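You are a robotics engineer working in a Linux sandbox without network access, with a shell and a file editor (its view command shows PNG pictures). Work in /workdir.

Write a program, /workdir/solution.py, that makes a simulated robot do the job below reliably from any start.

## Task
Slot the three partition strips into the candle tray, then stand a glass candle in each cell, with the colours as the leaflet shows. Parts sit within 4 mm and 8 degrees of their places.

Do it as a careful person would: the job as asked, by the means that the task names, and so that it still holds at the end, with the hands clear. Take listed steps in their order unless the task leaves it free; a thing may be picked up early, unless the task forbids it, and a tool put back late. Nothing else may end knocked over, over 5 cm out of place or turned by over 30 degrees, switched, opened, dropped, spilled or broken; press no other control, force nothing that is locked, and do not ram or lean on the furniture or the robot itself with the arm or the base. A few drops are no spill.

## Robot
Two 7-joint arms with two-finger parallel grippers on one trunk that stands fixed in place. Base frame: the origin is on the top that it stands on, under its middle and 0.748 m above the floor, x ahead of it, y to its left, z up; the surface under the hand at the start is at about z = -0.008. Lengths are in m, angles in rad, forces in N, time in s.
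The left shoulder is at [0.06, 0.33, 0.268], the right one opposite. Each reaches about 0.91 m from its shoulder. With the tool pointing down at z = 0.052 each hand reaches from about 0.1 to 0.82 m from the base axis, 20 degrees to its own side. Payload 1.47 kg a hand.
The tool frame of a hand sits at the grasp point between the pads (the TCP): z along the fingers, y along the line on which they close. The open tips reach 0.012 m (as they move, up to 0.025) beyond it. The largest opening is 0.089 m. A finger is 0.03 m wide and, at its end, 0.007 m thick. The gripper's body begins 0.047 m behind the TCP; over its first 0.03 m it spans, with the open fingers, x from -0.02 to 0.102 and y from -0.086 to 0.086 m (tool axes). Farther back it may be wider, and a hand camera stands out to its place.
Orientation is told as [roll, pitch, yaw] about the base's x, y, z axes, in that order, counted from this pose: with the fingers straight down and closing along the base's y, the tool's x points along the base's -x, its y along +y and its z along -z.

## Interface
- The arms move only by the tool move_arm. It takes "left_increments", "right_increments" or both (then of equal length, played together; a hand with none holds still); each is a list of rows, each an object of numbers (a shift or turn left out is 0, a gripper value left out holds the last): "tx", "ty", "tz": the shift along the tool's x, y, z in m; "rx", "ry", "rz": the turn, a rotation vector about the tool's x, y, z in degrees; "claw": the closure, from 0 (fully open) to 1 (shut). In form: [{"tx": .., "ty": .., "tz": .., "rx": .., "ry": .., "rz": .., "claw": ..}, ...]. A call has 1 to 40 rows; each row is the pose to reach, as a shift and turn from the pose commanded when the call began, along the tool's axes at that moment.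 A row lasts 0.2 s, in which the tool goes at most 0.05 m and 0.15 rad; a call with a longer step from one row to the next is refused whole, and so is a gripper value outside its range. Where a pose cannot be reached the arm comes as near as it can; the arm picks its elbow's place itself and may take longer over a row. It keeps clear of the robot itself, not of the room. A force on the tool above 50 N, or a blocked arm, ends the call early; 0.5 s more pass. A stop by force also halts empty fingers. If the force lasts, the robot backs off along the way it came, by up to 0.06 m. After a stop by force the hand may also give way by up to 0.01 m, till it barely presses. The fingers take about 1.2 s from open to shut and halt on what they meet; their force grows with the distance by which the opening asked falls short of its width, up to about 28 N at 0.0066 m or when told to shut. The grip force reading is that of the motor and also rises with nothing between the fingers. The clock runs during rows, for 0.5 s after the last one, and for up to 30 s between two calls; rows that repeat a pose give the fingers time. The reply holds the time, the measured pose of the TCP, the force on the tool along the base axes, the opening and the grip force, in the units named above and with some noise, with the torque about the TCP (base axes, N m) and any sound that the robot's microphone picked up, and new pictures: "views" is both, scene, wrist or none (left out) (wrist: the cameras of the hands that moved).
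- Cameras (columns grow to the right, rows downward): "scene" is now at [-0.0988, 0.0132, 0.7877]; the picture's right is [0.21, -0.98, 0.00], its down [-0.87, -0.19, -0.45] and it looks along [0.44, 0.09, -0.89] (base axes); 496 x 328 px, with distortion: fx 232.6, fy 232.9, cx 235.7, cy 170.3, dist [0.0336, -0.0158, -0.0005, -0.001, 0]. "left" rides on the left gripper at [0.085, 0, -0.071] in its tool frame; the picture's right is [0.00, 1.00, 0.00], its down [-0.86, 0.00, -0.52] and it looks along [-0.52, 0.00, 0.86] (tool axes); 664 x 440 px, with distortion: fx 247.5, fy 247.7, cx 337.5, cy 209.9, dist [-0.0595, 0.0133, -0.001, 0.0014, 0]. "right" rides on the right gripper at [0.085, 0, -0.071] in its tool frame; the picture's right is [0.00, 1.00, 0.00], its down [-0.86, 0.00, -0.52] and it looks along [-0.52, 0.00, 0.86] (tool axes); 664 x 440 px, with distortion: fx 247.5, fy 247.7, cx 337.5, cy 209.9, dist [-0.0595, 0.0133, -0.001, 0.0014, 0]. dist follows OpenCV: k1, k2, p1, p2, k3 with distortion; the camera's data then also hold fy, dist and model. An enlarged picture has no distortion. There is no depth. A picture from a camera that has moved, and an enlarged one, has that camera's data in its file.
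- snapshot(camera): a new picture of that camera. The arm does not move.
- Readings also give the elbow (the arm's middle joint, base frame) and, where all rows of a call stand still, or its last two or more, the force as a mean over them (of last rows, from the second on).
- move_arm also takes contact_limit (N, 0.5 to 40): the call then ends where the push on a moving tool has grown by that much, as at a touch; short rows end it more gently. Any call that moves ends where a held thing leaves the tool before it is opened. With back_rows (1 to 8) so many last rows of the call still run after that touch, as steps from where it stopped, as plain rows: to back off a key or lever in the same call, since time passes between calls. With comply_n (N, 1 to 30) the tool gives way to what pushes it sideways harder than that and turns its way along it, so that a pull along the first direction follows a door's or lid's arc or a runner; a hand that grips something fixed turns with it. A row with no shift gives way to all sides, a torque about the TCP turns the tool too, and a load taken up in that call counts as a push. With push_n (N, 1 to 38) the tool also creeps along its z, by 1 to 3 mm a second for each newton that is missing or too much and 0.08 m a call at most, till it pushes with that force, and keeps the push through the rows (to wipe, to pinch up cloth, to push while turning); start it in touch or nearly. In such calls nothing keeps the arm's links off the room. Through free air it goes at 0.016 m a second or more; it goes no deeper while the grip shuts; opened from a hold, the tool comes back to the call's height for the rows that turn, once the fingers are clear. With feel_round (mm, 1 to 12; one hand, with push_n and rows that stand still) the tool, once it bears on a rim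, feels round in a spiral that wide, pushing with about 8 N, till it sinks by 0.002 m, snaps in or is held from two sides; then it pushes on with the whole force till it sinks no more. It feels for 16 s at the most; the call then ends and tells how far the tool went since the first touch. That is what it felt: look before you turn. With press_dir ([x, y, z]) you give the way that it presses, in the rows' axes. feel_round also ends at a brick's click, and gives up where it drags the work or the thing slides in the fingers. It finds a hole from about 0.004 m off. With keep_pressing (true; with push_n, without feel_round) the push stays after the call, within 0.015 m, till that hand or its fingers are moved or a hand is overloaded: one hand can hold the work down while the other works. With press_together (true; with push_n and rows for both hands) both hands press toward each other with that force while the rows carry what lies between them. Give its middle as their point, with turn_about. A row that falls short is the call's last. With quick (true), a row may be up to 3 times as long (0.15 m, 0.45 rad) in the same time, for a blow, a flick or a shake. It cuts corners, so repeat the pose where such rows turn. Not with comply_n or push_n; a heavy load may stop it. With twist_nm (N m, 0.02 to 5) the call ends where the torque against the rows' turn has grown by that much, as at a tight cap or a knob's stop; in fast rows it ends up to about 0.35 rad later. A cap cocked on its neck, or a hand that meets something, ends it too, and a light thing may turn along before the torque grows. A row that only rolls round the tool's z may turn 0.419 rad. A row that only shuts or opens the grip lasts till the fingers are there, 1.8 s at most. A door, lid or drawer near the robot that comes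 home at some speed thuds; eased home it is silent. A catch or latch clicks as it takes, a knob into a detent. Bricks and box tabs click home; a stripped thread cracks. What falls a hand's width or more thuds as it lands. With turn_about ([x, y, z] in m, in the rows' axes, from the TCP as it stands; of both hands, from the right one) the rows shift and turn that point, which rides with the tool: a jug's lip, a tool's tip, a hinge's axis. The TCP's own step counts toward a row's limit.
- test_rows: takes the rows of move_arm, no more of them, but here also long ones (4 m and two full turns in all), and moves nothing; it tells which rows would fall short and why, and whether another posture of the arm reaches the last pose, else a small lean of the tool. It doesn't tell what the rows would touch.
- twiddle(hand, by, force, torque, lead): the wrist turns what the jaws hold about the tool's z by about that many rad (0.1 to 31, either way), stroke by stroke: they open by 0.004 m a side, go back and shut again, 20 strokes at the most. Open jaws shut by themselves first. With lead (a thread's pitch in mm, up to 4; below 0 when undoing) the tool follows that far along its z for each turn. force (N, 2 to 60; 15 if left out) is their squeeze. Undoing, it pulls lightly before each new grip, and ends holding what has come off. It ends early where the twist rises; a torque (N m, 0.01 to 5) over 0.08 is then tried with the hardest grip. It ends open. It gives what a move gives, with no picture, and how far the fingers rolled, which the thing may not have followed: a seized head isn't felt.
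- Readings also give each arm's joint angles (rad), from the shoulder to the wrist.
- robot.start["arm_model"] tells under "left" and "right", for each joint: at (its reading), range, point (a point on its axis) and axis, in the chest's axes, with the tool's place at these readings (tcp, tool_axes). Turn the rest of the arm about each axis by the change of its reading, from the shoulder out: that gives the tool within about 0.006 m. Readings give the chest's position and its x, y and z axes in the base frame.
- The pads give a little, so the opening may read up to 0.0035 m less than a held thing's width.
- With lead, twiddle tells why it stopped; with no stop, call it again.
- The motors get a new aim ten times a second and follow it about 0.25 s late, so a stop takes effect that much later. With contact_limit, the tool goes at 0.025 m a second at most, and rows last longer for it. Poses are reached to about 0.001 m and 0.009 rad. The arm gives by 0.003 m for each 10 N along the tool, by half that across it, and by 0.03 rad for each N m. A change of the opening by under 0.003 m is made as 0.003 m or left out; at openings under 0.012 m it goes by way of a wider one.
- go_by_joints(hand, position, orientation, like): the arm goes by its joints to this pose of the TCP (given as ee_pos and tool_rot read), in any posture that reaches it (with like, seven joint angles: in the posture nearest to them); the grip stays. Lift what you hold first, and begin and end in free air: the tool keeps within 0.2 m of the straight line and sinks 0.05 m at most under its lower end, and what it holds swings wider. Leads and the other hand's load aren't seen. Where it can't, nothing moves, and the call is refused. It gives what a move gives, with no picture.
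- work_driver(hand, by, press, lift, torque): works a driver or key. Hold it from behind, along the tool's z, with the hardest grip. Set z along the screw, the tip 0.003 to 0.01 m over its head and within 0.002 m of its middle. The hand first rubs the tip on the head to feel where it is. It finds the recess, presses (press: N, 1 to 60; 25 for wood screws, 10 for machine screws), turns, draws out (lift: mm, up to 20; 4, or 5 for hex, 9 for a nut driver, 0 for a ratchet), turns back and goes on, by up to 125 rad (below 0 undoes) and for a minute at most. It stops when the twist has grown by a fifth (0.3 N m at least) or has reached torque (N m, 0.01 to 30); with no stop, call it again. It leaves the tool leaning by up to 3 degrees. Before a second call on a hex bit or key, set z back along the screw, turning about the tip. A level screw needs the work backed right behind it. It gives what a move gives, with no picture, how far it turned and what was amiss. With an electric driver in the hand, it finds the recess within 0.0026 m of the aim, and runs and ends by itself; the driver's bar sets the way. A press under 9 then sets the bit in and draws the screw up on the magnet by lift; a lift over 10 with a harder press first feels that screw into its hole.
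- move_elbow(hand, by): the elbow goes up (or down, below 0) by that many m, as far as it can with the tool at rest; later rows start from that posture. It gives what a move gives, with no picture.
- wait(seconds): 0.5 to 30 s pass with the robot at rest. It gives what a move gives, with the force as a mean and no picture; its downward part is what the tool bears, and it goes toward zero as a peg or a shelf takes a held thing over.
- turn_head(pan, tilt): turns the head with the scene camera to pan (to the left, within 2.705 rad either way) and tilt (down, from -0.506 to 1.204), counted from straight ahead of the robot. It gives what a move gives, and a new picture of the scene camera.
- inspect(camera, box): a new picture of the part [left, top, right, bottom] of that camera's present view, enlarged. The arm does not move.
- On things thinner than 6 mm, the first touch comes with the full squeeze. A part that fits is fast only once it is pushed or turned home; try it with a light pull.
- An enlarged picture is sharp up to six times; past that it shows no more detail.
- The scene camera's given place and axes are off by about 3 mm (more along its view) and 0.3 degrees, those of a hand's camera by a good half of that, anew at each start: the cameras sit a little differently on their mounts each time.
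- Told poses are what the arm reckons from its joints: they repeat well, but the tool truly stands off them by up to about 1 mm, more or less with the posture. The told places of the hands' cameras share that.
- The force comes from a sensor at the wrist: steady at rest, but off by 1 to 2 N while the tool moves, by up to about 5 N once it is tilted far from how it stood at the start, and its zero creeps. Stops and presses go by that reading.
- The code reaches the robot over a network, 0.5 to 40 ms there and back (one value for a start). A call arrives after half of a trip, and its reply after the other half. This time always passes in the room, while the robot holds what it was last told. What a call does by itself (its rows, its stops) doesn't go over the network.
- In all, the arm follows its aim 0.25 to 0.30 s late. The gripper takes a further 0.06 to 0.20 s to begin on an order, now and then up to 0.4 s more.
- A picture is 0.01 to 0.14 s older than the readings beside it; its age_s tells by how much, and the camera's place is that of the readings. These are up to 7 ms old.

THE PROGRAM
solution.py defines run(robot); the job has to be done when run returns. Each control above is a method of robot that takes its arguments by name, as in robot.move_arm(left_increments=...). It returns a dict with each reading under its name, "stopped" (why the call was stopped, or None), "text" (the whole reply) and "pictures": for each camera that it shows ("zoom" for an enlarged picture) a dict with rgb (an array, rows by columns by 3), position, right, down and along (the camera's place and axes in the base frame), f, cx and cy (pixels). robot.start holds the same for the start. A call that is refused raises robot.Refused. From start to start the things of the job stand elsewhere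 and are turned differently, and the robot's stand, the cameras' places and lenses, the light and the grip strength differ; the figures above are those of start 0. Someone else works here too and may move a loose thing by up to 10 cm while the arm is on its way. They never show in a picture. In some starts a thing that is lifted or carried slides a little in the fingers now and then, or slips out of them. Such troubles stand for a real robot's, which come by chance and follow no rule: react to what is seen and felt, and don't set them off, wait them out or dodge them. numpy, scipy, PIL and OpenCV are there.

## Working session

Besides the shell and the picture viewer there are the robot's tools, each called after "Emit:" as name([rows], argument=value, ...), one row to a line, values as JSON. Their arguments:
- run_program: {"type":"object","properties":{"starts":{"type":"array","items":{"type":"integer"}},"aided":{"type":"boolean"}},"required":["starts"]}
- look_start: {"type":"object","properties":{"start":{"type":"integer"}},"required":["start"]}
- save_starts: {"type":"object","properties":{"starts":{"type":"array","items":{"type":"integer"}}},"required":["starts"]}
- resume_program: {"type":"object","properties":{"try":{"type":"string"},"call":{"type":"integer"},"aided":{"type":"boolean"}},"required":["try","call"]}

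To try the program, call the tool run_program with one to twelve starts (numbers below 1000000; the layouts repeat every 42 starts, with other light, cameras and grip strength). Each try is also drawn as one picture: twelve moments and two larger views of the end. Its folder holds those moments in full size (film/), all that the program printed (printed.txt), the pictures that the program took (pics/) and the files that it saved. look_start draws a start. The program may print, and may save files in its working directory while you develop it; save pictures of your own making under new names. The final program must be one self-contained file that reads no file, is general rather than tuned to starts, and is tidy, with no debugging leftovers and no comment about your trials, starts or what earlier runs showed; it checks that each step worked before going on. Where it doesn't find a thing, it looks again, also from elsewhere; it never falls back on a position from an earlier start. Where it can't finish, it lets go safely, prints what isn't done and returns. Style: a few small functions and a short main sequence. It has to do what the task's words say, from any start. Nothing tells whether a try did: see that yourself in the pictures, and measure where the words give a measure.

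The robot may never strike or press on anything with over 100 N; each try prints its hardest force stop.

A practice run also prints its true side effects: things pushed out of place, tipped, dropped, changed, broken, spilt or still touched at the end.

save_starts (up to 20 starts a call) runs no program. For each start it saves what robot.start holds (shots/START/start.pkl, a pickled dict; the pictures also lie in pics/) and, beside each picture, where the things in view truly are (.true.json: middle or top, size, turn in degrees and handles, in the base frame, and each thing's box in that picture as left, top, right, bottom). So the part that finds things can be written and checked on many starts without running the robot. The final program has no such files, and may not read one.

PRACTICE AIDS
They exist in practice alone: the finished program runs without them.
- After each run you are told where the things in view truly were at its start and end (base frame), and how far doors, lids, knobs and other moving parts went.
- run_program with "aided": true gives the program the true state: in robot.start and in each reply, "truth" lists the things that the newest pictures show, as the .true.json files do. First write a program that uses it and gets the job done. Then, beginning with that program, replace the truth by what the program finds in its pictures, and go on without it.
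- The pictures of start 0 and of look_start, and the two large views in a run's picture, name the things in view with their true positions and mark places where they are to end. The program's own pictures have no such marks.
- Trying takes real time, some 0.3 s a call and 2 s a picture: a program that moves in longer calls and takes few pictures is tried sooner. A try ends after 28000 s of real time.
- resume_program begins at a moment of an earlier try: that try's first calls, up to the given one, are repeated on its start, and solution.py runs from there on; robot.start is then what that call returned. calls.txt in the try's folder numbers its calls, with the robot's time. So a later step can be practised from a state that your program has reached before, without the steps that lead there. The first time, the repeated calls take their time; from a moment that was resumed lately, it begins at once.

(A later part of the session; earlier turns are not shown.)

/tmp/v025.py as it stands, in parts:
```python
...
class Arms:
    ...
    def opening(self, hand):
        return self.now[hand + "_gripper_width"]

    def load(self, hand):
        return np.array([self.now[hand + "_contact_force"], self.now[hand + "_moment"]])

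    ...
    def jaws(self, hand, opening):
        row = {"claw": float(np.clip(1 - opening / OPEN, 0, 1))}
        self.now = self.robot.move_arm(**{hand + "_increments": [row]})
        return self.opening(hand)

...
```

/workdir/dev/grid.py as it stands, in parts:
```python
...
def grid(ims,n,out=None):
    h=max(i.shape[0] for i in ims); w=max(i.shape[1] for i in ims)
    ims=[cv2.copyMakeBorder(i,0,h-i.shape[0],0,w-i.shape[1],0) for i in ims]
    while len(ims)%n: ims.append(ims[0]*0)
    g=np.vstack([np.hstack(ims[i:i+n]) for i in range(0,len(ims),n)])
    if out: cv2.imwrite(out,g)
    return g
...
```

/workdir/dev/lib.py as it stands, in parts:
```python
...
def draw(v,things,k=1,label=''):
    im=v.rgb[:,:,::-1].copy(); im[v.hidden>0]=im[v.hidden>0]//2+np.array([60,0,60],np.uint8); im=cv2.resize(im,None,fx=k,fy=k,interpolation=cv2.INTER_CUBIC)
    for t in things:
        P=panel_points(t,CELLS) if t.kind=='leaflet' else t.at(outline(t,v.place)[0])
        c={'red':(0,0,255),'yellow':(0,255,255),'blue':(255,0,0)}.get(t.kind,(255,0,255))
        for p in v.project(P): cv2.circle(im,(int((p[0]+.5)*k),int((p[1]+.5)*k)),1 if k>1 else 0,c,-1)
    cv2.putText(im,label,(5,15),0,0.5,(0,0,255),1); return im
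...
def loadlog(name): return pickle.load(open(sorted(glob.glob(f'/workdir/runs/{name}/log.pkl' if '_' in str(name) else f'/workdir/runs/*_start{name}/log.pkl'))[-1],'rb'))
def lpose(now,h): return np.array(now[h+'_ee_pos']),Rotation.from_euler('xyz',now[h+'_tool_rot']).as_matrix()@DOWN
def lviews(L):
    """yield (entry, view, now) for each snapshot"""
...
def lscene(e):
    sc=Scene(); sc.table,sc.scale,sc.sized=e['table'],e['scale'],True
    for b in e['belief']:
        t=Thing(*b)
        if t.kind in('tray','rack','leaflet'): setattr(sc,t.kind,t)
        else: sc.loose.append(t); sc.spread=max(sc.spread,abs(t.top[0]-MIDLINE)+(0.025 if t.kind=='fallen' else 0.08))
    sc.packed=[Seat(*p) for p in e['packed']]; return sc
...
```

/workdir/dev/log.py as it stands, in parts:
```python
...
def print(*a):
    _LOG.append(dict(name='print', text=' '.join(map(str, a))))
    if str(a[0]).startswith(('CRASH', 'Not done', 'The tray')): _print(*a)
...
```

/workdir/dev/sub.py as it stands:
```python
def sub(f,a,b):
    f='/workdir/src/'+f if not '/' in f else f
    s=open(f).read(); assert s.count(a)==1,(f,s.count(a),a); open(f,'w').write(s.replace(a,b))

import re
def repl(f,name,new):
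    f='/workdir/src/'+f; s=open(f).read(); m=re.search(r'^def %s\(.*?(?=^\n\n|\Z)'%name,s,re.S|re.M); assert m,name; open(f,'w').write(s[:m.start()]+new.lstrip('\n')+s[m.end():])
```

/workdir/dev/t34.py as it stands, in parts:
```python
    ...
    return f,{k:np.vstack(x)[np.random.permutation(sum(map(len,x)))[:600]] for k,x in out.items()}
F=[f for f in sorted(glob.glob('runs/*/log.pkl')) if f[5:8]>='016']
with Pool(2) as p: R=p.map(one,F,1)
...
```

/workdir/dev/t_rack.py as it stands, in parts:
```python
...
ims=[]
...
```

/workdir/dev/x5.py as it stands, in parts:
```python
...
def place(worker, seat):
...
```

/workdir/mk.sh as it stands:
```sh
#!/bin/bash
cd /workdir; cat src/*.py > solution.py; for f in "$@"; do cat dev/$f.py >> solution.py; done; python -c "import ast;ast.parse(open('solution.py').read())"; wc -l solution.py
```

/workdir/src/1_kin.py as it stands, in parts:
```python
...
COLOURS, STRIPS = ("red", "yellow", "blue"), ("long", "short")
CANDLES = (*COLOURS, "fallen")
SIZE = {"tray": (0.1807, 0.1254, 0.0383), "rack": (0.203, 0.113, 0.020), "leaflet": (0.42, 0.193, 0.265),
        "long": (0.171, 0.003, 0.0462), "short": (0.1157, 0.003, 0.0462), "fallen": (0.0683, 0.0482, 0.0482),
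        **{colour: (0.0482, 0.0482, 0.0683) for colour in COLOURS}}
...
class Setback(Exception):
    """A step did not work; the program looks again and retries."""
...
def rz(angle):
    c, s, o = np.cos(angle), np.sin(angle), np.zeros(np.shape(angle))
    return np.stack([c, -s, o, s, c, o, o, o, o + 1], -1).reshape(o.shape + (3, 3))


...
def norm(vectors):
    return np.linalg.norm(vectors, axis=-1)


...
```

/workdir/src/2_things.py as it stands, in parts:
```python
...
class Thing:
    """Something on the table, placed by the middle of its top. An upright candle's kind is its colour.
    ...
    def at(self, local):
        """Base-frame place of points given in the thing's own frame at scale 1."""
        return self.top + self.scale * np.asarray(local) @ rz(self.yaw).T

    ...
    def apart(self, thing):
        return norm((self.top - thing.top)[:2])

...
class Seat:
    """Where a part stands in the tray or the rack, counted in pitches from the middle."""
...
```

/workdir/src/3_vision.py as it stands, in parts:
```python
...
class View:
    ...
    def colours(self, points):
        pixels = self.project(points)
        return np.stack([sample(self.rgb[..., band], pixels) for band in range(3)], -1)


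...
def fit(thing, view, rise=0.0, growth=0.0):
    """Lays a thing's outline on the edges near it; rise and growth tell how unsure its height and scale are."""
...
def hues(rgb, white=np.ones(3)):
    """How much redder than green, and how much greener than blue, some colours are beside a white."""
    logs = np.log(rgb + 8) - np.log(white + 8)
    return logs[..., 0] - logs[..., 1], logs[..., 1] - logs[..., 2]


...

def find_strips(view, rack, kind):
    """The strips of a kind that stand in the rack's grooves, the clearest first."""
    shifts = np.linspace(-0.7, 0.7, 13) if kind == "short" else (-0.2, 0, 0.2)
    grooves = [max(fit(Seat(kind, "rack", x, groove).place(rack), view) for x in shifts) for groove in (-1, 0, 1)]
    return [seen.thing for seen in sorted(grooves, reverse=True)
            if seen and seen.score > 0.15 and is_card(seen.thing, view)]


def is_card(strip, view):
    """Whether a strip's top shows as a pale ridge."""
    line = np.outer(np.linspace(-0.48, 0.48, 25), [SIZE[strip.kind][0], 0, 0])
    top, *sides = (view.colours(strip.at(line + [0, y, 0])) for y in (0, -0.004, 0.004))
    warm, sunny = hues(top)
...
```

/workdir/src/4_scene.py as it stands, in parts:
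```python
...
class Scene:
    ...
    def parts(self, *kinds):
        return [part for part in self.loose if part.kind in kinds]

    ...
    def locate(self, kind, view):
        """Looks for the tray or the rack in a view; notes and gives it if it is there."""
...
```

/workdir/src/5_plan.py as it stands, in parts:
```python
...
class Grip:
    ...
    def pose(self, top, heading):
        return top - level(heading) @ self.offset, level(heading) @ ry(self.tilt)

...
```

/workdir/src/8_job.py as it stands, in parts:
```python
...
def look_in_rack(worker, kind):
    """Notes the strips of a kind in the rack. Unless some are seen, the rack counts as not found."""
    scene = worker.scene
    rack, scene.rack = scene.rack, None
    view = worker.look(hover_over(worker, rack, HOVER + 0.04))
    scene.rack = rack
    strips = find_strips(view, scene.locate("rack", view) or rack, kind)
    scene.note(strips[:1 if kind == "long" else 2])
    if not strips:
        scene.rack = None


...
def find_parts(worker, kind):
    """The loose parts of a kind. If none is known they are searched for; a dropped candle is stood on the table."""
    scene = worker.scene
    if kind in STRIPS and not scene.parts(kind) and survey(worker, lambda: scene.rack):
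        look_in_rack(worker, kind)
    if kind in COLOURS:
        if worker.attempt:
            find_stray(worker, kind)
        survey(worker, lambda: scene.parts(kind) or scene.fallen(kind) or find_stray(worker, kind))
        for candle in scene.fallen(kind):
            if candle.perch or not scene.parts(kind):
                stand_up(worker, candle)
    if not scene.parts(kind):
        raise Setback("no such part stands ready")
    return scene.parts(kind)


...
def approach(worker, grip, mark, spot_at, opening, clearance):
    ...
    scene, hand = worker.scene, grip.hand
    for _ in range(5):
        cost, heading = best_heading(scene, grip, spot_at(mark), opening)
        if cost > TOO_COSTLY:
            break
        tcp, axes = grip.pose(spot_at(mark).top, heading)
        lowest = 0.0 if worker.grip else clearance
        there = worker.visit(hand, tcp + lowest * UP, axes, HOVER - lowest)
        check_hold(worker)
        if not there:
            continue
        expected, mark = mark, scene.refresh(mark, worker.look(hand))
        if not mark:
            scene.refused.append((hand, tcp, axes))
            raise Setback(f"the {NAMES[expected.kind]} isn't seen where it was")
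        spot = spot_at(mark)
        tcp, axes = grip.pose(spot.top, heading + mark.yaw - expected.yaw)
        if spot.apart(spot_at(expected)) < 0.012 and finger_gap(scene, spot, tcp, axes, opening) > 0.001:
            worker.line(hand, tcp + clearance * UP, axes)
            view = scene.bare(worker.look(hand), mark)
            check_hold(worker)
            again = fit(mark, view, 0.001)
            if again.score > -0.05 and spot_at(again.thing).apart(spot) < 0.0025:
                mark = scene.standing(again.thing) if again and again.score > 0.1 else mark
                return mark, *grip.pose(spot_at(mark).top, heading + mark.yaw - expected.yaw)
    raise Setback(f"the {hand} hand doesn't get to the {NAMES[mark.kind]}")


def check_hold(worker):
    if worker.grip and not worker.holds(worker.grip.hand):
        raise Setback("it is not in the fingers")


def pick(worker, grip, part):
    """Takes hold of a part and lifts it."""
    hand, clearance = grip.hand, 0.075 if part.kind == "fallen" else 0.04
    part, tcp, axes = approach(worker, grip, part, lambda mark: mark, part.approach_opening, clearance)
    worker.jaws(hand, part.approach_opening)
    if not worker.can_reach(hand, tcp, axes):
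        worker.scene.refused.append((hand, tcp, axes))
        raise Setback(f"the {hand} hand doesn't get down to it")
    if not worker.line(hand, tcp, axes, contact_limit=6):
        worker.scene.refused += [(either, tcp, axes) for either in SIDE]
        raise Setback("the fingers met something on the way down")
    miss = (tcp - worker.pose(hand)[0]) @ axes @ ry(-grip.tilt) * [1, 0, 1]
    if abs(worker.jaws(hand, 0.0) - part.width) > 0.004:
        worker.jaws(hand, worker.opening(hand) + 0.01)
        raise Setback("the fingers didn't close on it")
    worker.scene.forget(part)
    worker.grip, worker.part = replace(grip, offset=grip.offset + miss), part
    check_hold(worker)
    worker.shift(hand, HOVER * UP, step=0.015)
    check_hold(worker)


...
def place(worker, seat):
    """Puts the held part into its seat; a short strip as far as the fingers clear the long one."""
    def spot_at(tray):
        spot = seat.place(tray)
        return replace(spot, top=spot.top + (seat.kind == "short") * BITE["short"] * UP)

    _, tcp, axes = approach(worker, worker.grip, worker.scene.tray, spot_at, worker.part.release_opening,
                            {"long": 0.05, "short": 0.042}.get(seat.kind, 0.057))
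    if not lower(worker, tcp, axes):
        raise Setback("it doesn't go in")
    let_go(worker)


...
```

View /workdir/view/a.png

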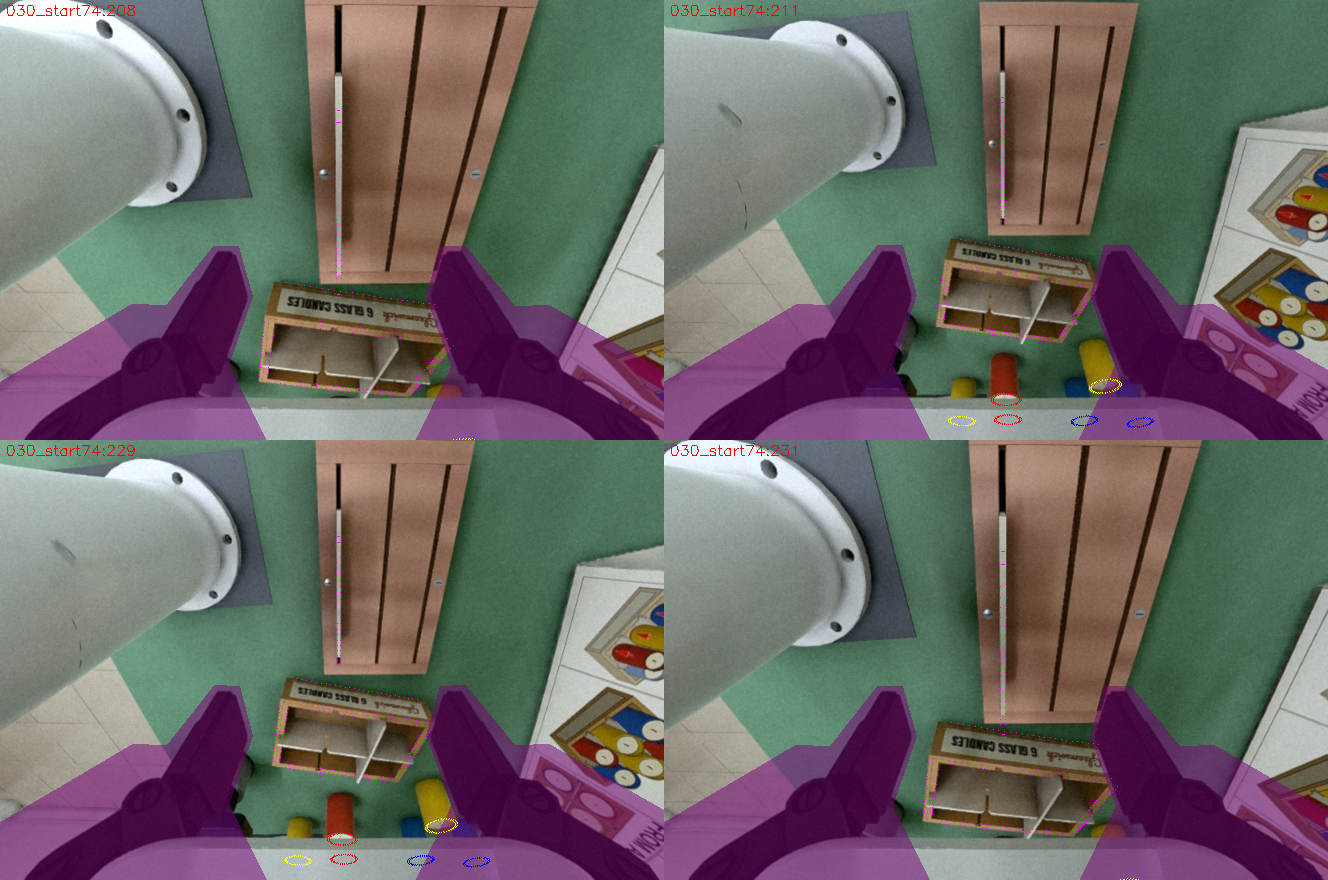

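```bash
cd /workdir && cat > dev/t41.py <<'E'
exec(open('dev/lib.py').read())
L=loadlog('030_start74'); ims=[]
for e,v,now in lviews(L):
    if 'look_in_rack' in e['stack']:
        S=lscene(e); nxt=[x for x in L if x.get('n')==e['n']+1][0]; S2=lscene(nxt); rack=S2.rack
        print(e['n'],e['stack'],rack and rack.top,[(t.kind,t.top*1000) for t in S2.loose if t.kind in STRIPS])
        ims.append(draw(v,[t for t in S2.loose if t.kind in STRIPS]+[rack]*bool(rack),1,str(e['n'])))
        if rack:
          for g in (-1,0,1):
            print(g,[ (round(s.thing.top[1]*1000),round(float(s.score),2),int(s.pinned)) for s in (fit(Seat('short','rack',x,g).place(rack),v) for x in np.linspace(-.7,.7,13))])
grid(ims,3,'view/a.png')
E
python dev/t41.py; head -c 1500 dev/t_rack.py; ls -la dev/*.pkl; grep -l racklooks dev/*.py
```

```text
110 ['find_parts', 'look_in_rack', 'look'] [0.25 0.29 0.02] [('long', array([290.9 , 282.97,  52.12]))]
-1 [(251, 0.22, 1), (251, 0.19, 1), (251, 0.19, 1), (269, 0.01, 1), (271, 0.07, 1), (278, 0.04, 1), (278, 0.08, 1), (278, 0.04, 1), (290, 0.07, 1), (299, 0.08, 1), (299, 0.08, 1), (311, 0.22, 1), (311, 0.22, 1)]
0 [(247, -0.17, 1), (269, 0.15, 1), (269, 0.15, 1), (269, 0.15, 1), (269, 0.15, 1), (286, 0.36, 1), (286, 0.36, 1), (286, 0.36, 1), (298, 0.05, 1), (304, 0.1, 1), (306, 0.04, 1), (313, 0.12, 1), (313, 0.12, 1)]
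1 [(259, -0.2, 1), (270, -0.19, 1), (270, 0.14, 1), (273, 0.16, 1), (279, 0.11, 1), (288, 0.4, 1), (288, 0.4, 1), (288, 0.4, 1), (299, 0.19, 1), (304, 0.12, 1), (310, 0.15, 1), (310, 0.15, 1), (316, -0.22, 1)]
134 ['find_parts', 'look_in_rack', 'look'] [0.25 0.29 0.02] [('long', array([291.3 , 283.68,  52.12]))]
-1 [(256, 0.19, 1), (256, 0.19, 1), (266, 0.15, 1), (266, 0.15, 1), (275, 0.16, 1), (281, 0.08, 1), (280, 0.09, 1), (290, 0.11, 1), (290, 0.11, 1), (298, 0.16, 1), (312, 0.22, 1), (316, 0.23, 1), (316, 0.23, 1)]
0 [(263, 0.19, 1), (263, 0.19, 1), (263, 0.19, 1), (280, 0.09, 1), (286, 0.4, 1), (286, 0.4, 1), (286, 0.4, 1), (286, 0.4, 1), (297, 0.23, 1), (297, 0.23, 1), (309, 0.12, 1), (309, 0.12, 1), (309, 0.14, 1)]
1 [(272, 0.09, 1), (279, 0.08, 1), (282, 0.16, 1), (288, 0.4, 1), (288, 0.4, 1), (288, 0.4, 1), (288, 0.4, 1), (288, 0.4, 1), (297, 0.06, 0), (302, 0.02, 0), (307, -0.01, 0), (312, -0.05, 0), (319, -0.02, 1)]
174 ['find_parts', 'look_in_rack', 'look'] [0.25 0.29 0.02] [('short', array([208.85, 271.16,  52.12])), ('short', array([250.53, 285.81,  52.12]))]
-1 [(257, 0.11, 1), (266, 0.18, 1), (266, 0.18, 1), (266, 0.18, 1), (266, 0.18, 1), (279, 0.27, 1), (279, 0.23, 1), (279, 0.23, 1), (296, 0.2, 1), (295, 0.19, 1), (296, 0.16, 1), (301, 0.12, 1), (310, 0.12, 1)]
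0 [(248, 0.02, 1), (268, 0.15, 1), (268, 0.15, 1), (269, 0.15, 1), (269, 0.15, 1), (286, 0.36, 1), (286, 0.36, 1), (286, 0.36, 1), (295, 0.02, 0), (301, 0.08, 1), (301, 0.08, 1), (313, 0.12, 1), (313, 0.12, 1)]
1 [(260, 0.3, 1), (269, 0.18, 1), (271, 0.37, 1), (271, 0.37, 1), (271, 0.37, 1), (288, 0.36, 1), (288, 0.36, 1), (288, 0.36, 1), (300, 0.12, 1), (300, 0.12, 1), (311, 0.09, 1), (312, -0.24, 1), (316, 0.1, 1)]
import sys; sys.path.insert(0,'dev')
from common import *
for f in ['p1_arms','v0','v1']: exec(open(f'dev/{f}.py').read())
np.set_printoptions(precision=2,suppress=True,linewidth=200)
ims=[]
for s in [1,3,8,12,15,16]:
    rec=pickle.load(open(f'runs/009_start{s}/rec.pkl','rb'))
    T=[r for r in rec if r['tag']=='0 pickhover'][0]['truth']; st=[t for t in T if 'strip' in t['name']]
    L=[t for t in st if 'long' in t['name']][0]; sc=L['size'][0]/.171; yaw=np.radians(L['yaw']); c=np.mean([t['centre'] for t in st],0)
    table=[t for r in rec for t in r['truth'] if t['name']=='candle tray'][0]['foot_top_z'][0]
    print(s,round(sc,3),len(st),[((t['centre']-c)@rz(yaw)*1000/sc,t['tilt'],t['yaw']) for t in st],(L['foot_top_z'][0]-table)*1000)
    r=[r for r in rec if r['tag']=='2 pickhover'][0]; v=View(r['pic'],calib(rec,r['hand']))
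    X,Y=np.meshgrid(np.arange(-120,120,.4),np.arange(-80,80,.4)); P=np.stack([X,-Y,X*0],-1)*1e-3*sc@rz(yaw).T+[c[0],c[1],table+.020*sc]
    uv=v.project(P).astype(np.float32); im=cv2.remap(r['pic']['rgb'][:,:,::-1],uv[...,0],uv[...,1],cv2.INTER_CUBIC)
    for x in (-100,0,100):
        for y in (-56,-40,0,40,56): cv2.circle(im,(int((x+120)/.4),int((y+80)/.4)),2,(255,0,0),-1)
    ims.append(im)
grid(ims,3,'view/a.png')
-rw-r--r-- 1 agent agent      4660 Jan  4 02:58 dev/cal.pkl
-rw-r--r-- 1 agent agent      8748 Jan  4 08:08 dev/dropfits.pkl
-rw-r--r-- 1 agent agent  84217910 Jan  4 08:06 dev/drops.pkl
-rw-r--r-- 1 agent agent   4954445 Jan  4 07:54 dev/hues.pkl
-rw-r--r-- 1 agent agent     26813 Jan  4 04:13 dev/r14.pkl
-rw-r--r-- 1 agent agent 140550115 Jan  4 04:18 dev/r18.pkl
-rw-r--r-- 1 agent agent  37480335 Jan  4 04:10 dev/racklooks.pkl
-rw-r--r-- 1 agent agent 152418432 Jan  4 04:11 dev/surveys.pkl
-rw-r--r-- 1 agent agent 187074311 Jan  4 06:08 dev/wax.pkl
dev/t11.py
dev/t12.py
dev/t13.py
dev/t15.py
dev/t16.py
```

View /workdir/view/a.png

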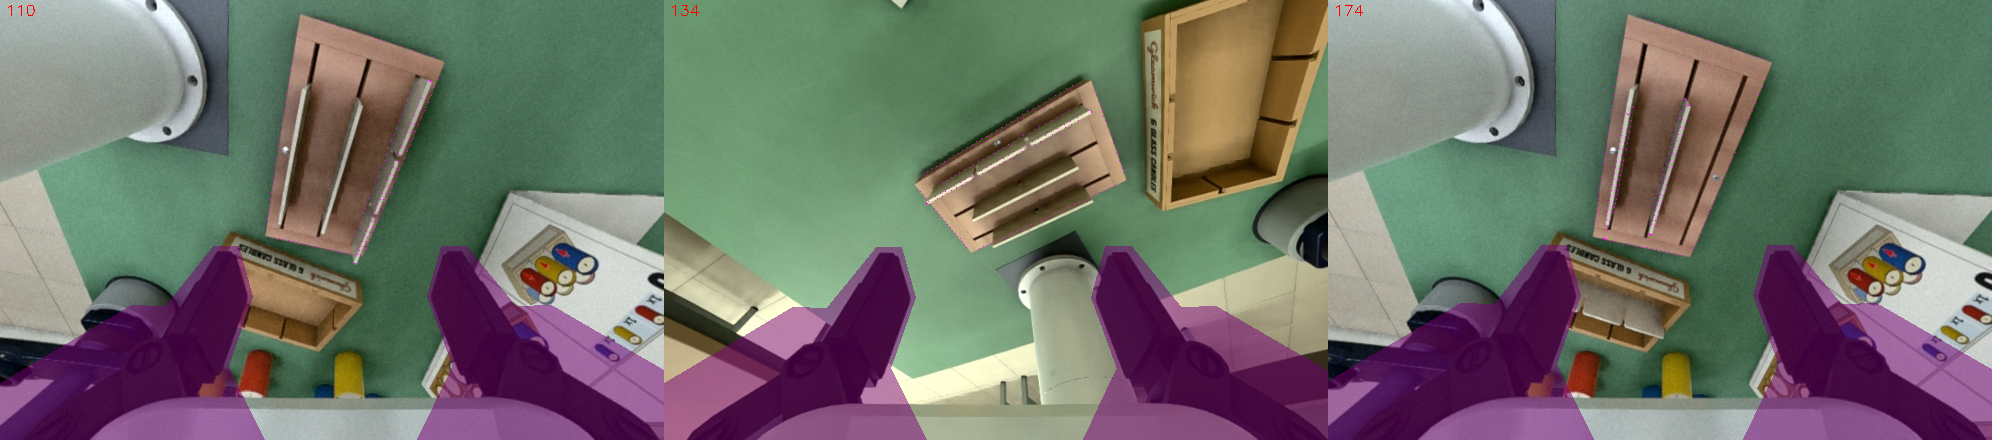

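```bash
cd /workdir && nproc && free -g | head -2 && ls runs/*/log.pkl | wc -l && du -sh runs && cat > dev/t42.py <<'E'
exec(open('dev/lib.py').read())
from multiprocessing import Pool
def job(f):
    name=f.split('/')[1]; L=pickle.load(open(f,'rb')); out=[]
    try:
      for e,v,now in lviews(L):
        st=e['stack']
        if e['grip'] or len(e['packed'])>=3 or not('look_in_rack' in st or 'pick' in st): continue
        T=e['reply'].get('truth')
        if T: S=[Thing('long' if 'long' in t['name'] else 'short',np.array([*t['centre'][:2],e['table']+e['scale']*.0522]),np.radians(t['yaw']),e['scale']) for t in T if t['name'].endswith('strip') and t['centre'][2]<e['table']+.04 and all(norm(np.array(t['centre'])-u['centre'])>.06 for u in T if u['name']=='candle tray') and t['centre'][2]>e['table']+e['scale']*.028]
        elif name=='030_start74' and 170<e['n']<215: S=[Thing('short',np.array([.21,.288,e['table']+e['scale']*.0522]),np.radians(-93),e['scale'])]
        else: continue
        if 'pick' in st:
            p=lpose(now,e['args']['camera'])[0]; S=[s for s in S if abs(((p-s.top)@rz(s.yaw))[1])<.01 and s.apart(Thing('red',p))<.06]
        if S: out.append((name,e['n'],'rack' if 'look_in_rack' in st else 'high' if p[2]-S[0].top[2]>.08 else 'low',v,S))
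    except Exception as x: print(name,repr(x))
    return out
with Pool(4) as p: R=sum(p.map(job,sorted(glob.glob('runs/*/log.pkl'))),[])
print(len(R),{k:sum(r[2]==k for r in R) for k in('rack','high','low')}); pickle.dump(R,open('dev/stripviews.pkl','wb'))
E
time python dev/t42.py; ls -la dev/stripviews.pkl
```

```text
2
               total        used        free      shared  buff/cache   available
Mem:               3           0           2           0           1           3
116
12G	runs
666 {'rack': 68, 'high': 299, 'low': 299}
-rw-r--r-- 1 agent agent 778751035 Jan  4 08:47 dev/stripviews.pkl
real	0m6.250s
user	0m7.449s
sys	0m3.500s
```

```bash
cd /workdir && cat > dev/t43.py <<'E'
exec(open('dev/lib.py').read())
R=pickle.load(open('dev/stripviews.pkl','rb')); out=[]
for name,n,k,v,S in R:
    if k=='low': continue
    for s in S:
        C=[]
        for d in np.arange(-30,31,5)*1e-3:
            f=fit(replace(s,top=s.at([d,0,0])),v,0.001*(k!='rack')); t=f.thing
            line=np.outer(np.linspace(-0.49,0.49,50),[SIZE[t.kind][0],0,0])
            C.append((((t.top-s.top)@rz(s.yaw))*1000,f.score,f.pinned,np.array([v.colours(t.at(line+[0,y,0])) for y in(0,-.004,.004)])))
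        out.append((name,n,k,s.kind,C))
pickle.dump(out,open('dev/stripfits.pkl','wb'))
E
time python dev/t43.py
cat > dev/t44.py <<'E'
exec(open('dev/lib.py').read())
out=pickle.load(open('dev/stripfits.pkl','rb'))
def ridge(c):
    top,*sides=c; warm,sunny=hues(top); return np.mean((abs(warm)<.25)&(abs(sunny)<.35)&(top.min(1)>1.5*np.min(sides,(0,2))))
def even(c,tol): top=c[0]; return np.mean(abs(top/np.nanmedian(top,0)-1).max(1)<tol)
def evenb(c,tol): top=c[0][:,2]; return np.mean(top>(1-tol)*np.nanmedian(top))
def dev(c): top=c[0][:,2]; return -np.nanmean(np.minimum(abs(top/np.nanmedian(top)-1),.3))
for label,g in [('now',lambda c:0),('ridge',ridge),('even.1',lambda c:even(c,.1)),('even.15',lambda c:even(c,.15)),('even.2',lambda c:even(c,.2)),('evenb.15',lambda c:evenb(c,.15)),('2evenb.15',lambda c:2*evenb(c,.15)),('2evenb.2',lambda c:2*evenb(c,.2)),('dev5',lambda c:5*dev(c)),('dev10',lambda c:10*dev(c))]:
  for kk in('rack','high'):
    M=[]
    for name,n,k,kind,C in out:
        if k!=kk: continue
        sc=[(c[1]+g(c[3])-(not c[2]),abs(c[0][0])<2) for c in C]
        good=max([s for s,o in sc if o],default=-9); bad=max([s for s,o in sc if not o],default=-9); M.append((good-bad,name,n,kind))
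    M.sort(); m=np.array([x[0] for x in M]); print(label,kk,len(m),(m<0).sum(),(m<.05).sum(),(m<.1).sum(),[(round(float(a),2),b[:3]+b[9:],c,d[0]) for a,b,c,d in M[:5]])
E
python dev/t44.py 2>&1 | grep -v -i warn
```

```text
now rack 169 3 8 12 [(-9.4, '0282', 53, 's'), (-9.4, '0292', 56, 's'), (-0.01, '03074', 174, 's'), (0.0, '02466', 59, 'l'), (0.0, '0286', 60, 's')]
now high 299 3 106 115 [(-0.01, '01614', 86, 's'), (-0.01, '01714', 83, 's'), (-0.01, '01718', 83, 's'), (0.0, '0120', 70, 's'), (0.0, '01216', 67, 's')]
ridge rack 169 2 2 9 [(-10.4, '0282', 53, 's'), (-10.4, '0292', 56, 's'), (0.06, '0284', 47, 'l'), (0.06, '02466', 59, 'l'), (0.06, '0286', 60, 's')]
ridge high 299 3 86 105 [(-0.03, '01714', 83, 's'), (-0.02, '02129', 67, 's'), (-0.02, '02930', 43, 'l'), (0.0, '01216', 67, 's'), (0.0, '01216', 90, 's')]
even.1 rack 169 3 5 6 [(-10.36, '0292', 56, 's'), (-10.3, '0282', 53, 's'), (-0.01, '0286', 29, 'l'), (0.0, '02466', 59, 'l'), (0.02, '0286', 60, 's')]
even.1 high 299 3 69 99 [(-0.2, '02358', 72, 's'), (-0.05, '01714', 83, 's'), (-0.02, '02027', 85, 's'), (0.0, '01216', 90, 's'), (0.0, '0162', 79, 's')]
even.15 rack 169 2 3 6 [(-10.4, '0292', 56, 's'), (-10.38, '0282', 53, 's'), (0.04, '02466', 59, 'l'), (0.06, '0286', 60, 's'), (0.07, '0286', 29, 'l')]
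even.15 high 299 3 72 101 [(-0.02, '0286', 63, 's'), (-0.02, '0291', 50, 'l'), (-0.01, '01714', 83, 's'), (0.0, '01614', 114, 's'), (0.0, '0162', 79, 's')]
even.2 rack 169 2 3 7 [(-10.4, '0282', 53, 's'), (-10.4, '0292', 56, 's'), (0.04, '02466', 59, 'l'), (0.06, '0286', 60, 's'), (0.07, '0296', 29, 'l')]
even.2 high 299 1 80 105 [(-0.01, '01714', 83, 's'), (0.0, '0166', 78, 's'), (0.0, '02243', 49, 'l'), (0.01, '01718', 83, 's'), (0.02, '0281', 50, 'l')]
evenb.15 rack 169 2 3 7 [(-10.4, '0292', 56, 's'), (-10.38, '0282', 53, 's'), (0.04, '02466', 59, 'l'), (0.06, '0286', 60, 's'), (0.07, '0286', 29, 'l')]
evenb.15 high 299 2 82 106 [(-0.02, '0286', 63, 's'), (-0.01, '01714', 83, 's'), (0.0, '0162', 79, 's'), (0.0, '0166', 78, 's'), (0.01, '01614', 86, 's')]
2evenb.15 rack 169 2 2 3 [(-11.4, '0292', 56, 's'), (-11.36, '0282', 53, 's'), (0.08, '02466', 59, 'l'), (0.11, '02464', 106, 'l'), (0.12, '0284', 47, 'l')]
2evenb.15 high 299 2 21 88 [(-0.04, '0286', 63, 's'), (-0.01, '01714', 83, 's'), (0.0, '0162', 79, 's'), (0.0, '0166', 78, 's'), (0.03, '01614', 86, 's')]
2evenb.2 rack 169 2 2 3 [(-11.4, '0282', 53, 's'), (-11.4, '0292', 56, 's'), (0.08, '02466', 59, 'l'), (0.11, '0296', 29, 'l'), (0.12, '0284', 47, 'l')]
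2evenb.2 high 299 1 19 88 [(-0.01, '01714', 83, 's'), (0.0, '0166', 78, 's'), (0.0, '02243', 49, 'l'), (0.03, '01718', 83, 's'), (0.04, '02930', 43, 'l')]
dev5 rack 169 2 3 6 [(-9.2, '0292', 56, 's'), (-9.18, '0282', 53, 's'), (0.03, '02466', 59, 'l'), (0.06, '0286', 60, 's'), (0.08, '0286', 29, 'l')]
dev5 high 299 1 49 90 [(-0.0, '01714', 83, 's'), (0.01, '02243', 49, 'l'), (0.01, '0162', 79, 's'), (0.01, '0162', 121, 's'), (0.02, '0291', 50, 'l')]
dev10 rack 169 2 2 3 [(-9.01, '0292', 56, 's'), (-8.97, '0282', 53, 's'), (0.07, '02466', 59, 'l'), (0.11, '0286', 60, 's'), (0.13, '0291', 47, 'l')]
dev10 high 299 0 17 50 [(0.01, '01714', 83, 's'), (0.02, '02243', 49, 'l'), (0.03, '0162', 79, 's'), (0.03, '0162', 121, 's'), (0.03, '0291', 50, 'l')]
real	0m32.774s
user	0m32.573s
sys	0m0.363s
```

```bash
cd /workdir && cat > dev/t45.py <<'E'
exec(open('dev/t44.py').read().split('for label')[0])
R=pickle.load(open('dev/stripviews.pkl','rb')); eyes=[((v.place-s.top)@rz(s.yaw),v,s) for name,n,k,v,S in R if k!='low' for s in S]
M=[]; ims=[]
for (name,n,k,kind,C),(eye,v,s) in zip(out,eyes):
    if k!='rack': continue
    r=[]
    for g in (lambda c:0,ridge,lambda c:2*evenb(c,.2)):
        sc=[(c[1]+g(c[3])-(not c[2]),abs(c[0][0])<2) for c in C]
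        r.append(max([s for s,o in sc if o],default=-9)-max([s for s,o in sc if not o],default=-9))
    good=max([c for c in C if abs(c[0][0])<2],key=lambda c:c[1],default=None)
    M.append((abs(eye[0])*1000,abs(eye[1])*1000,kind=='long',*r,good[1] if good else 0,ridge(good[3]) if good else 0))
    if r[0]<.03: ims.append(draw(v,[s],1,name+' %d %.2f'%(n,r[0])))
M=np.array(M)
for a,b in((0,20),(20,40),(40,60),(60,75),(75,200)):
    m=M[(M[:,0]>=a)&(M[:,0]<b)]; print(a,b,len(m),*[np.sort(m[:,i])[:4] for i in(3,4,5,6,7)])
grid(ims[:6],3,'view/a.png')
E
python dev/t45.py 2>&1 | grep -v -i warn
```

```text
0 20 1 [0.21] [0.35] [0.43] [0.4] [1.]
20 40 59 [0.1  0.11 0.12 0.12] [0.12 0.13 0.14 0.14] [0.12 0.14 0.15 0.16] [0.36 0.36 0.37 0.37] [0.92 0.94 0.94 0.94]
40 60 35 [0.04 0.06 0.13 0.13] [0.06 0.1  0.13 0.14] [0.12 0.18 0.25 0.25] [0.33 0.36 0.36 0.36] [0.94 0.94 0.96 0.96]
60 75 30 [0.   0.   0.01 0.03] [0.06 0.06 0.07 0.09] [0.08 0.11 0.12 0.13] [0.26 0.26 0.29 0.37] [0.96 0.96 0.96 0.96]
75 200 44 [-9.4  -9.4  -0.01  0.05] [-10.4  -10.4    0.09   0.14] [-11.4  -11.4    0.22   0.24] [0.   0.   0.34 0.35] [0.   0.   0.96 0.96]
```

View /workdir/view/a.png

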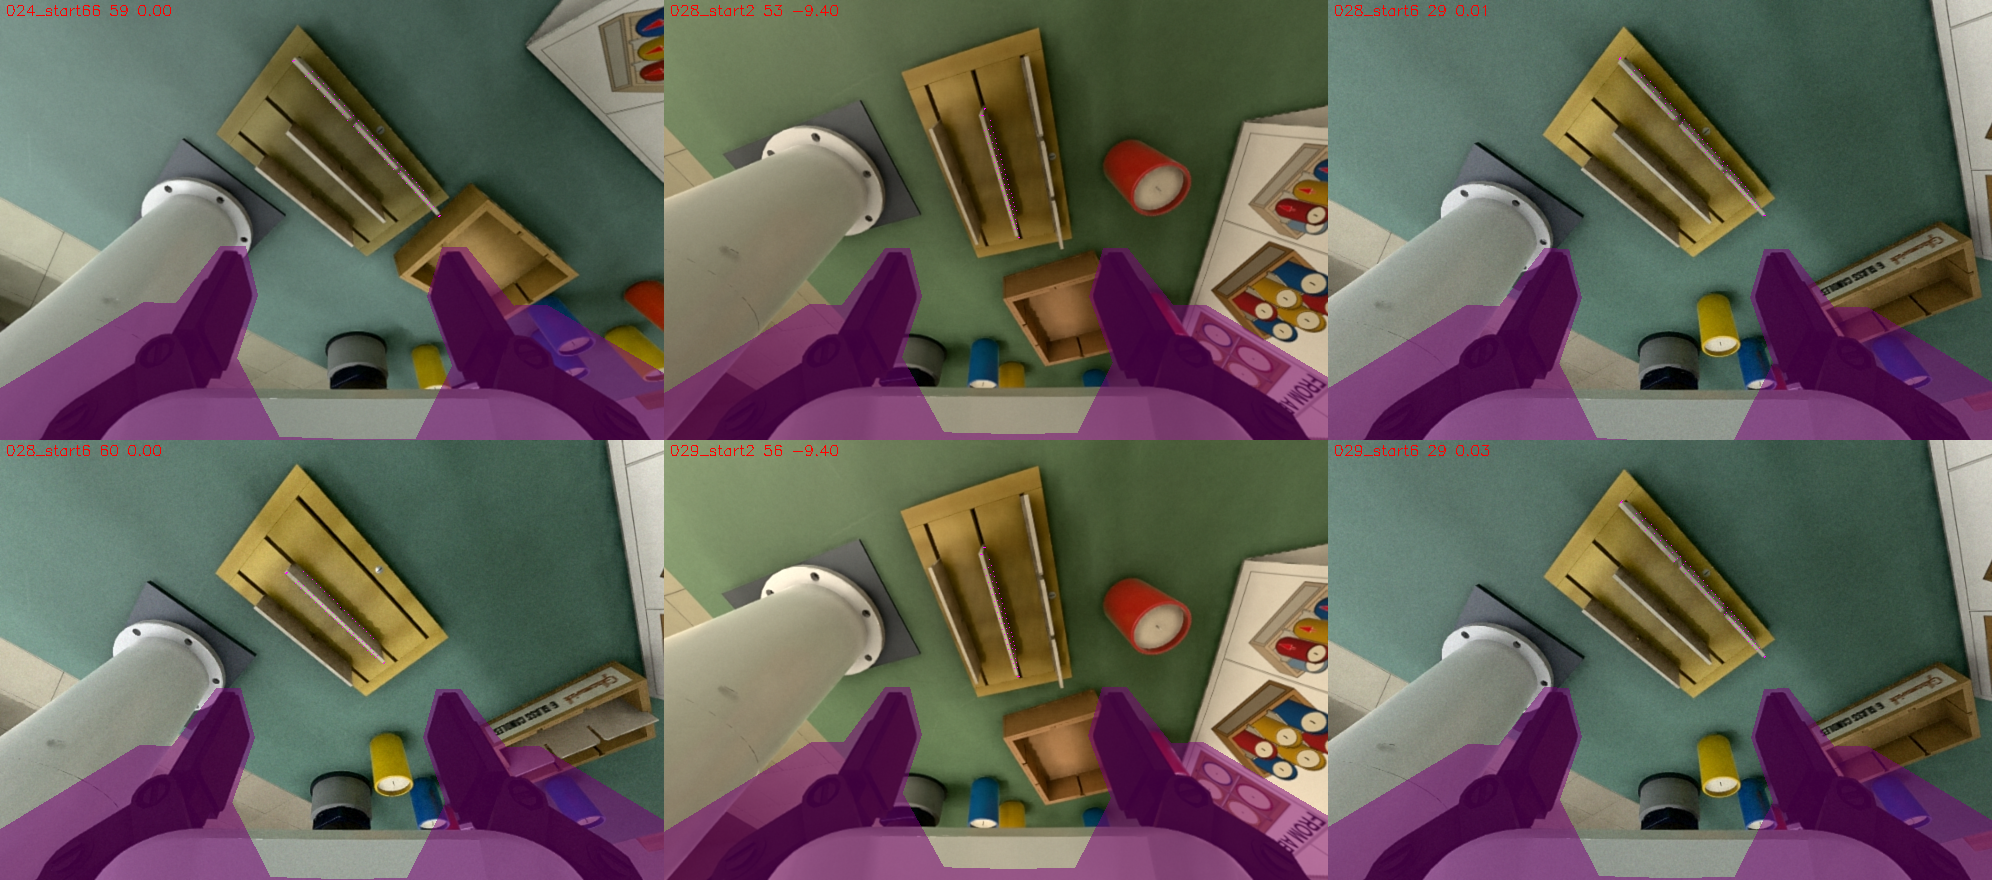

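```bash
cd /workdir && python - <<'E'
exec(open('dev/sub.py').read())
repl('3_vision.py','find_strips','''
def find_strips(view, rack, kind):
    """The strips of a kind that stand in the rack's grooves, the clearest first."""
    def clearness(seen):
        return seen.score + 2 * ridge_share(seen.thing, view)

    shifts = np.linspace(-0.7, 0.7, 13) if kind == "short" else (-0.2, 0, 0.2)
    grooves = [max((fit(Seat(kind, "rack", x, groove).place(rack), view) for x in shifts), key=clearness)
               for groove in (-1, 0, 1)]
    return [seen.thing for seen in sorted(grooves, key=clearness, reverse=True)
            if seen and seen.score > 0.15 and is_card(seen.thing, view)]
''')
repl('3_vision.py','is_card','''
def ridge_share(strip, view):
    """How much of a strip's top shows as a pale ridge."""
    line = np.outer(np.linspace(-0.49, 0.49, 50), [SIZE[strip.kind][0], 0, 0])
    top, *sides = (view.colours(strip.at(line + [0, y, 0])) for y in (0, -0.004, 0.004))
    warm, sunny = hues(top)
    return np.mean((abs(warm) < 0.25) & (abs(sunny) < 0.35) & (top.min(1) > 1.5 * np.min(sides, (0, 2))))


def is_card(strip, view):
    return ridge_share(strip, view) > 0.6
''')
sub('8_job.py','''    strips = find_strips(view, scene.locate("rack", view) or rack, kind)
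''','''    strips = find_strips(view, scene.locate("rack", view) or rack, kind)
    scene.loose = scene.parts(*CANDLES)
''')
sub('8_job.py','''if kind in STRIPS and not scene.parts(kind) and survey''','''if kind in STRIPS and survey''')
E
cat > dev/t46.py <<'E'
exec(open('dev/t44.py').read().split('for label')[0])
for label,g in [('now',lambda c:0),('2ridge',lambda c:2*ridge(c)),('2evenb.2',lambda c:2*evenb(c,.2))]:
  for tol in(2,4):
    M=[]
    for name,n,k,kind,C in out:
        if k!='rack': continue
        sc=[(c[1]+g(c[3]),abs(c[0][0])<tol and abs(c[0][1])<1.5) for c in C]
        good=max([s for s,o in sc if o],default=-9); bad=max([s for s,o in sc if not o],default=-9); M.append((good-bad,name,n,kind))
    M.sort(); m=np.array([x[0] for x in M]); print(label,tol,len(m),(m<0).sum(),(m<.05).sum(),(m<.1).sum(),[(round(float(a),2),b[:3]+b[9:],c,d[0]) for a,b,c,d in M[:7]])
E
python dev/t46.py 2>&1 | grep -v -i warn
```

```text
now 2 169 3 8 12 [(-9.4, '0282', 53, 's'), (-9.4, '0292', 56, 's'), (-0.01, '03074', 174, 's'), (0.0, '02466', 59, 'l'), (0.0, '0286', 60, 's'), (0.01, '0286', 29, 'l'), (0.03, '0296', 29, 'l')]
now 4 169 1 6 10 [(-0.01, '03074', 174, 's'), (0.0, '02466', 59, 'l'), (0.0, '0286', 60, 's'), (0.01, '0286', 29, 'l'), (0.03, '0296', 29, 'l'), (0.04, '0284', 47, 'l'), (0.05, '024133', 85, 's')]
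2ridge 2 169 2 2 3 [(-11.4, '0282', 53, 's'), (-11.4, '0292', 56, 's'), (0.08, '0284', 47, 'l'), (0.12, '02466', 59, 'l'), (0.12, '0286', 60, 's'), (0.12, '02640', 43, 'l'), (0.13, '0286', 29, 'l')]
2ridge 4 169 0 0 1 [(0.08, '0284', 47, 'l'), (0.12, '02466', 59, 'l'), (0.12, '0286', 60, 's'), (0.12, '02640', 43, 'l'), (0.13, '0286', 29, 'l'), (0.13, '02811', 45, 'l'), (0.14, '02840', 75, 'l')]
2evenb.2 2 169 2 2 3 [(-11.4, '0282', 53, 's'), (-11.4, '0292', 56, 's'), (0.08, '02466', 59, 'l'), (0.11, '0296', 29, 'l'), (0.12, '0284', 47, 'l'), (0.12, '0286', 60, 's'), (0.12, '02837', 28, 'l')]
2evenb.2 4 169 0 0 1 [(0.08, '02466', 59, 'l'), (0.11, '0296', 29, 'l'), (0.12, '0284', 47, 'l'), (0.12, '0286', 60, 's'), (0.12, '02837', 28, 'l'), (0.13, '0286', 29, 'l'), (0.14, '02637', 28, 'l')]
```

```bash
cd /workdir && python - <<'E'
exec(open('dev/sub.py').read())
sub('8_job.py','''                return mark, *grip.pose(spot_at(mark).top, heading + mark.yaw - expected.yaw)
''','''                return mark, *grip.pose(spot_at(mark).top, heading + mark.yaw - expected.yaw)
    else:
        scene.refused.append((hand, tcp, axes))
''')
sub('8_job.py','''        worker.jaws(hand, worker.opening(hand) + 0.01)
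''','''        worker.jaws(hand, worker.opening(hand) + 0.01)
        worker.scene.refused.append((hand, tcp, axes))
''')
sub('8_job.py','''        raise Setback("it doesn't go in")
''','''        check_hold(worker)
        worker.scene.refused.append((worker.grip.hand, tcp, axes))
        raise Setback("it doesn't go in")
''')
E
./mk.sh log
```

```text
1520 solution.py
```

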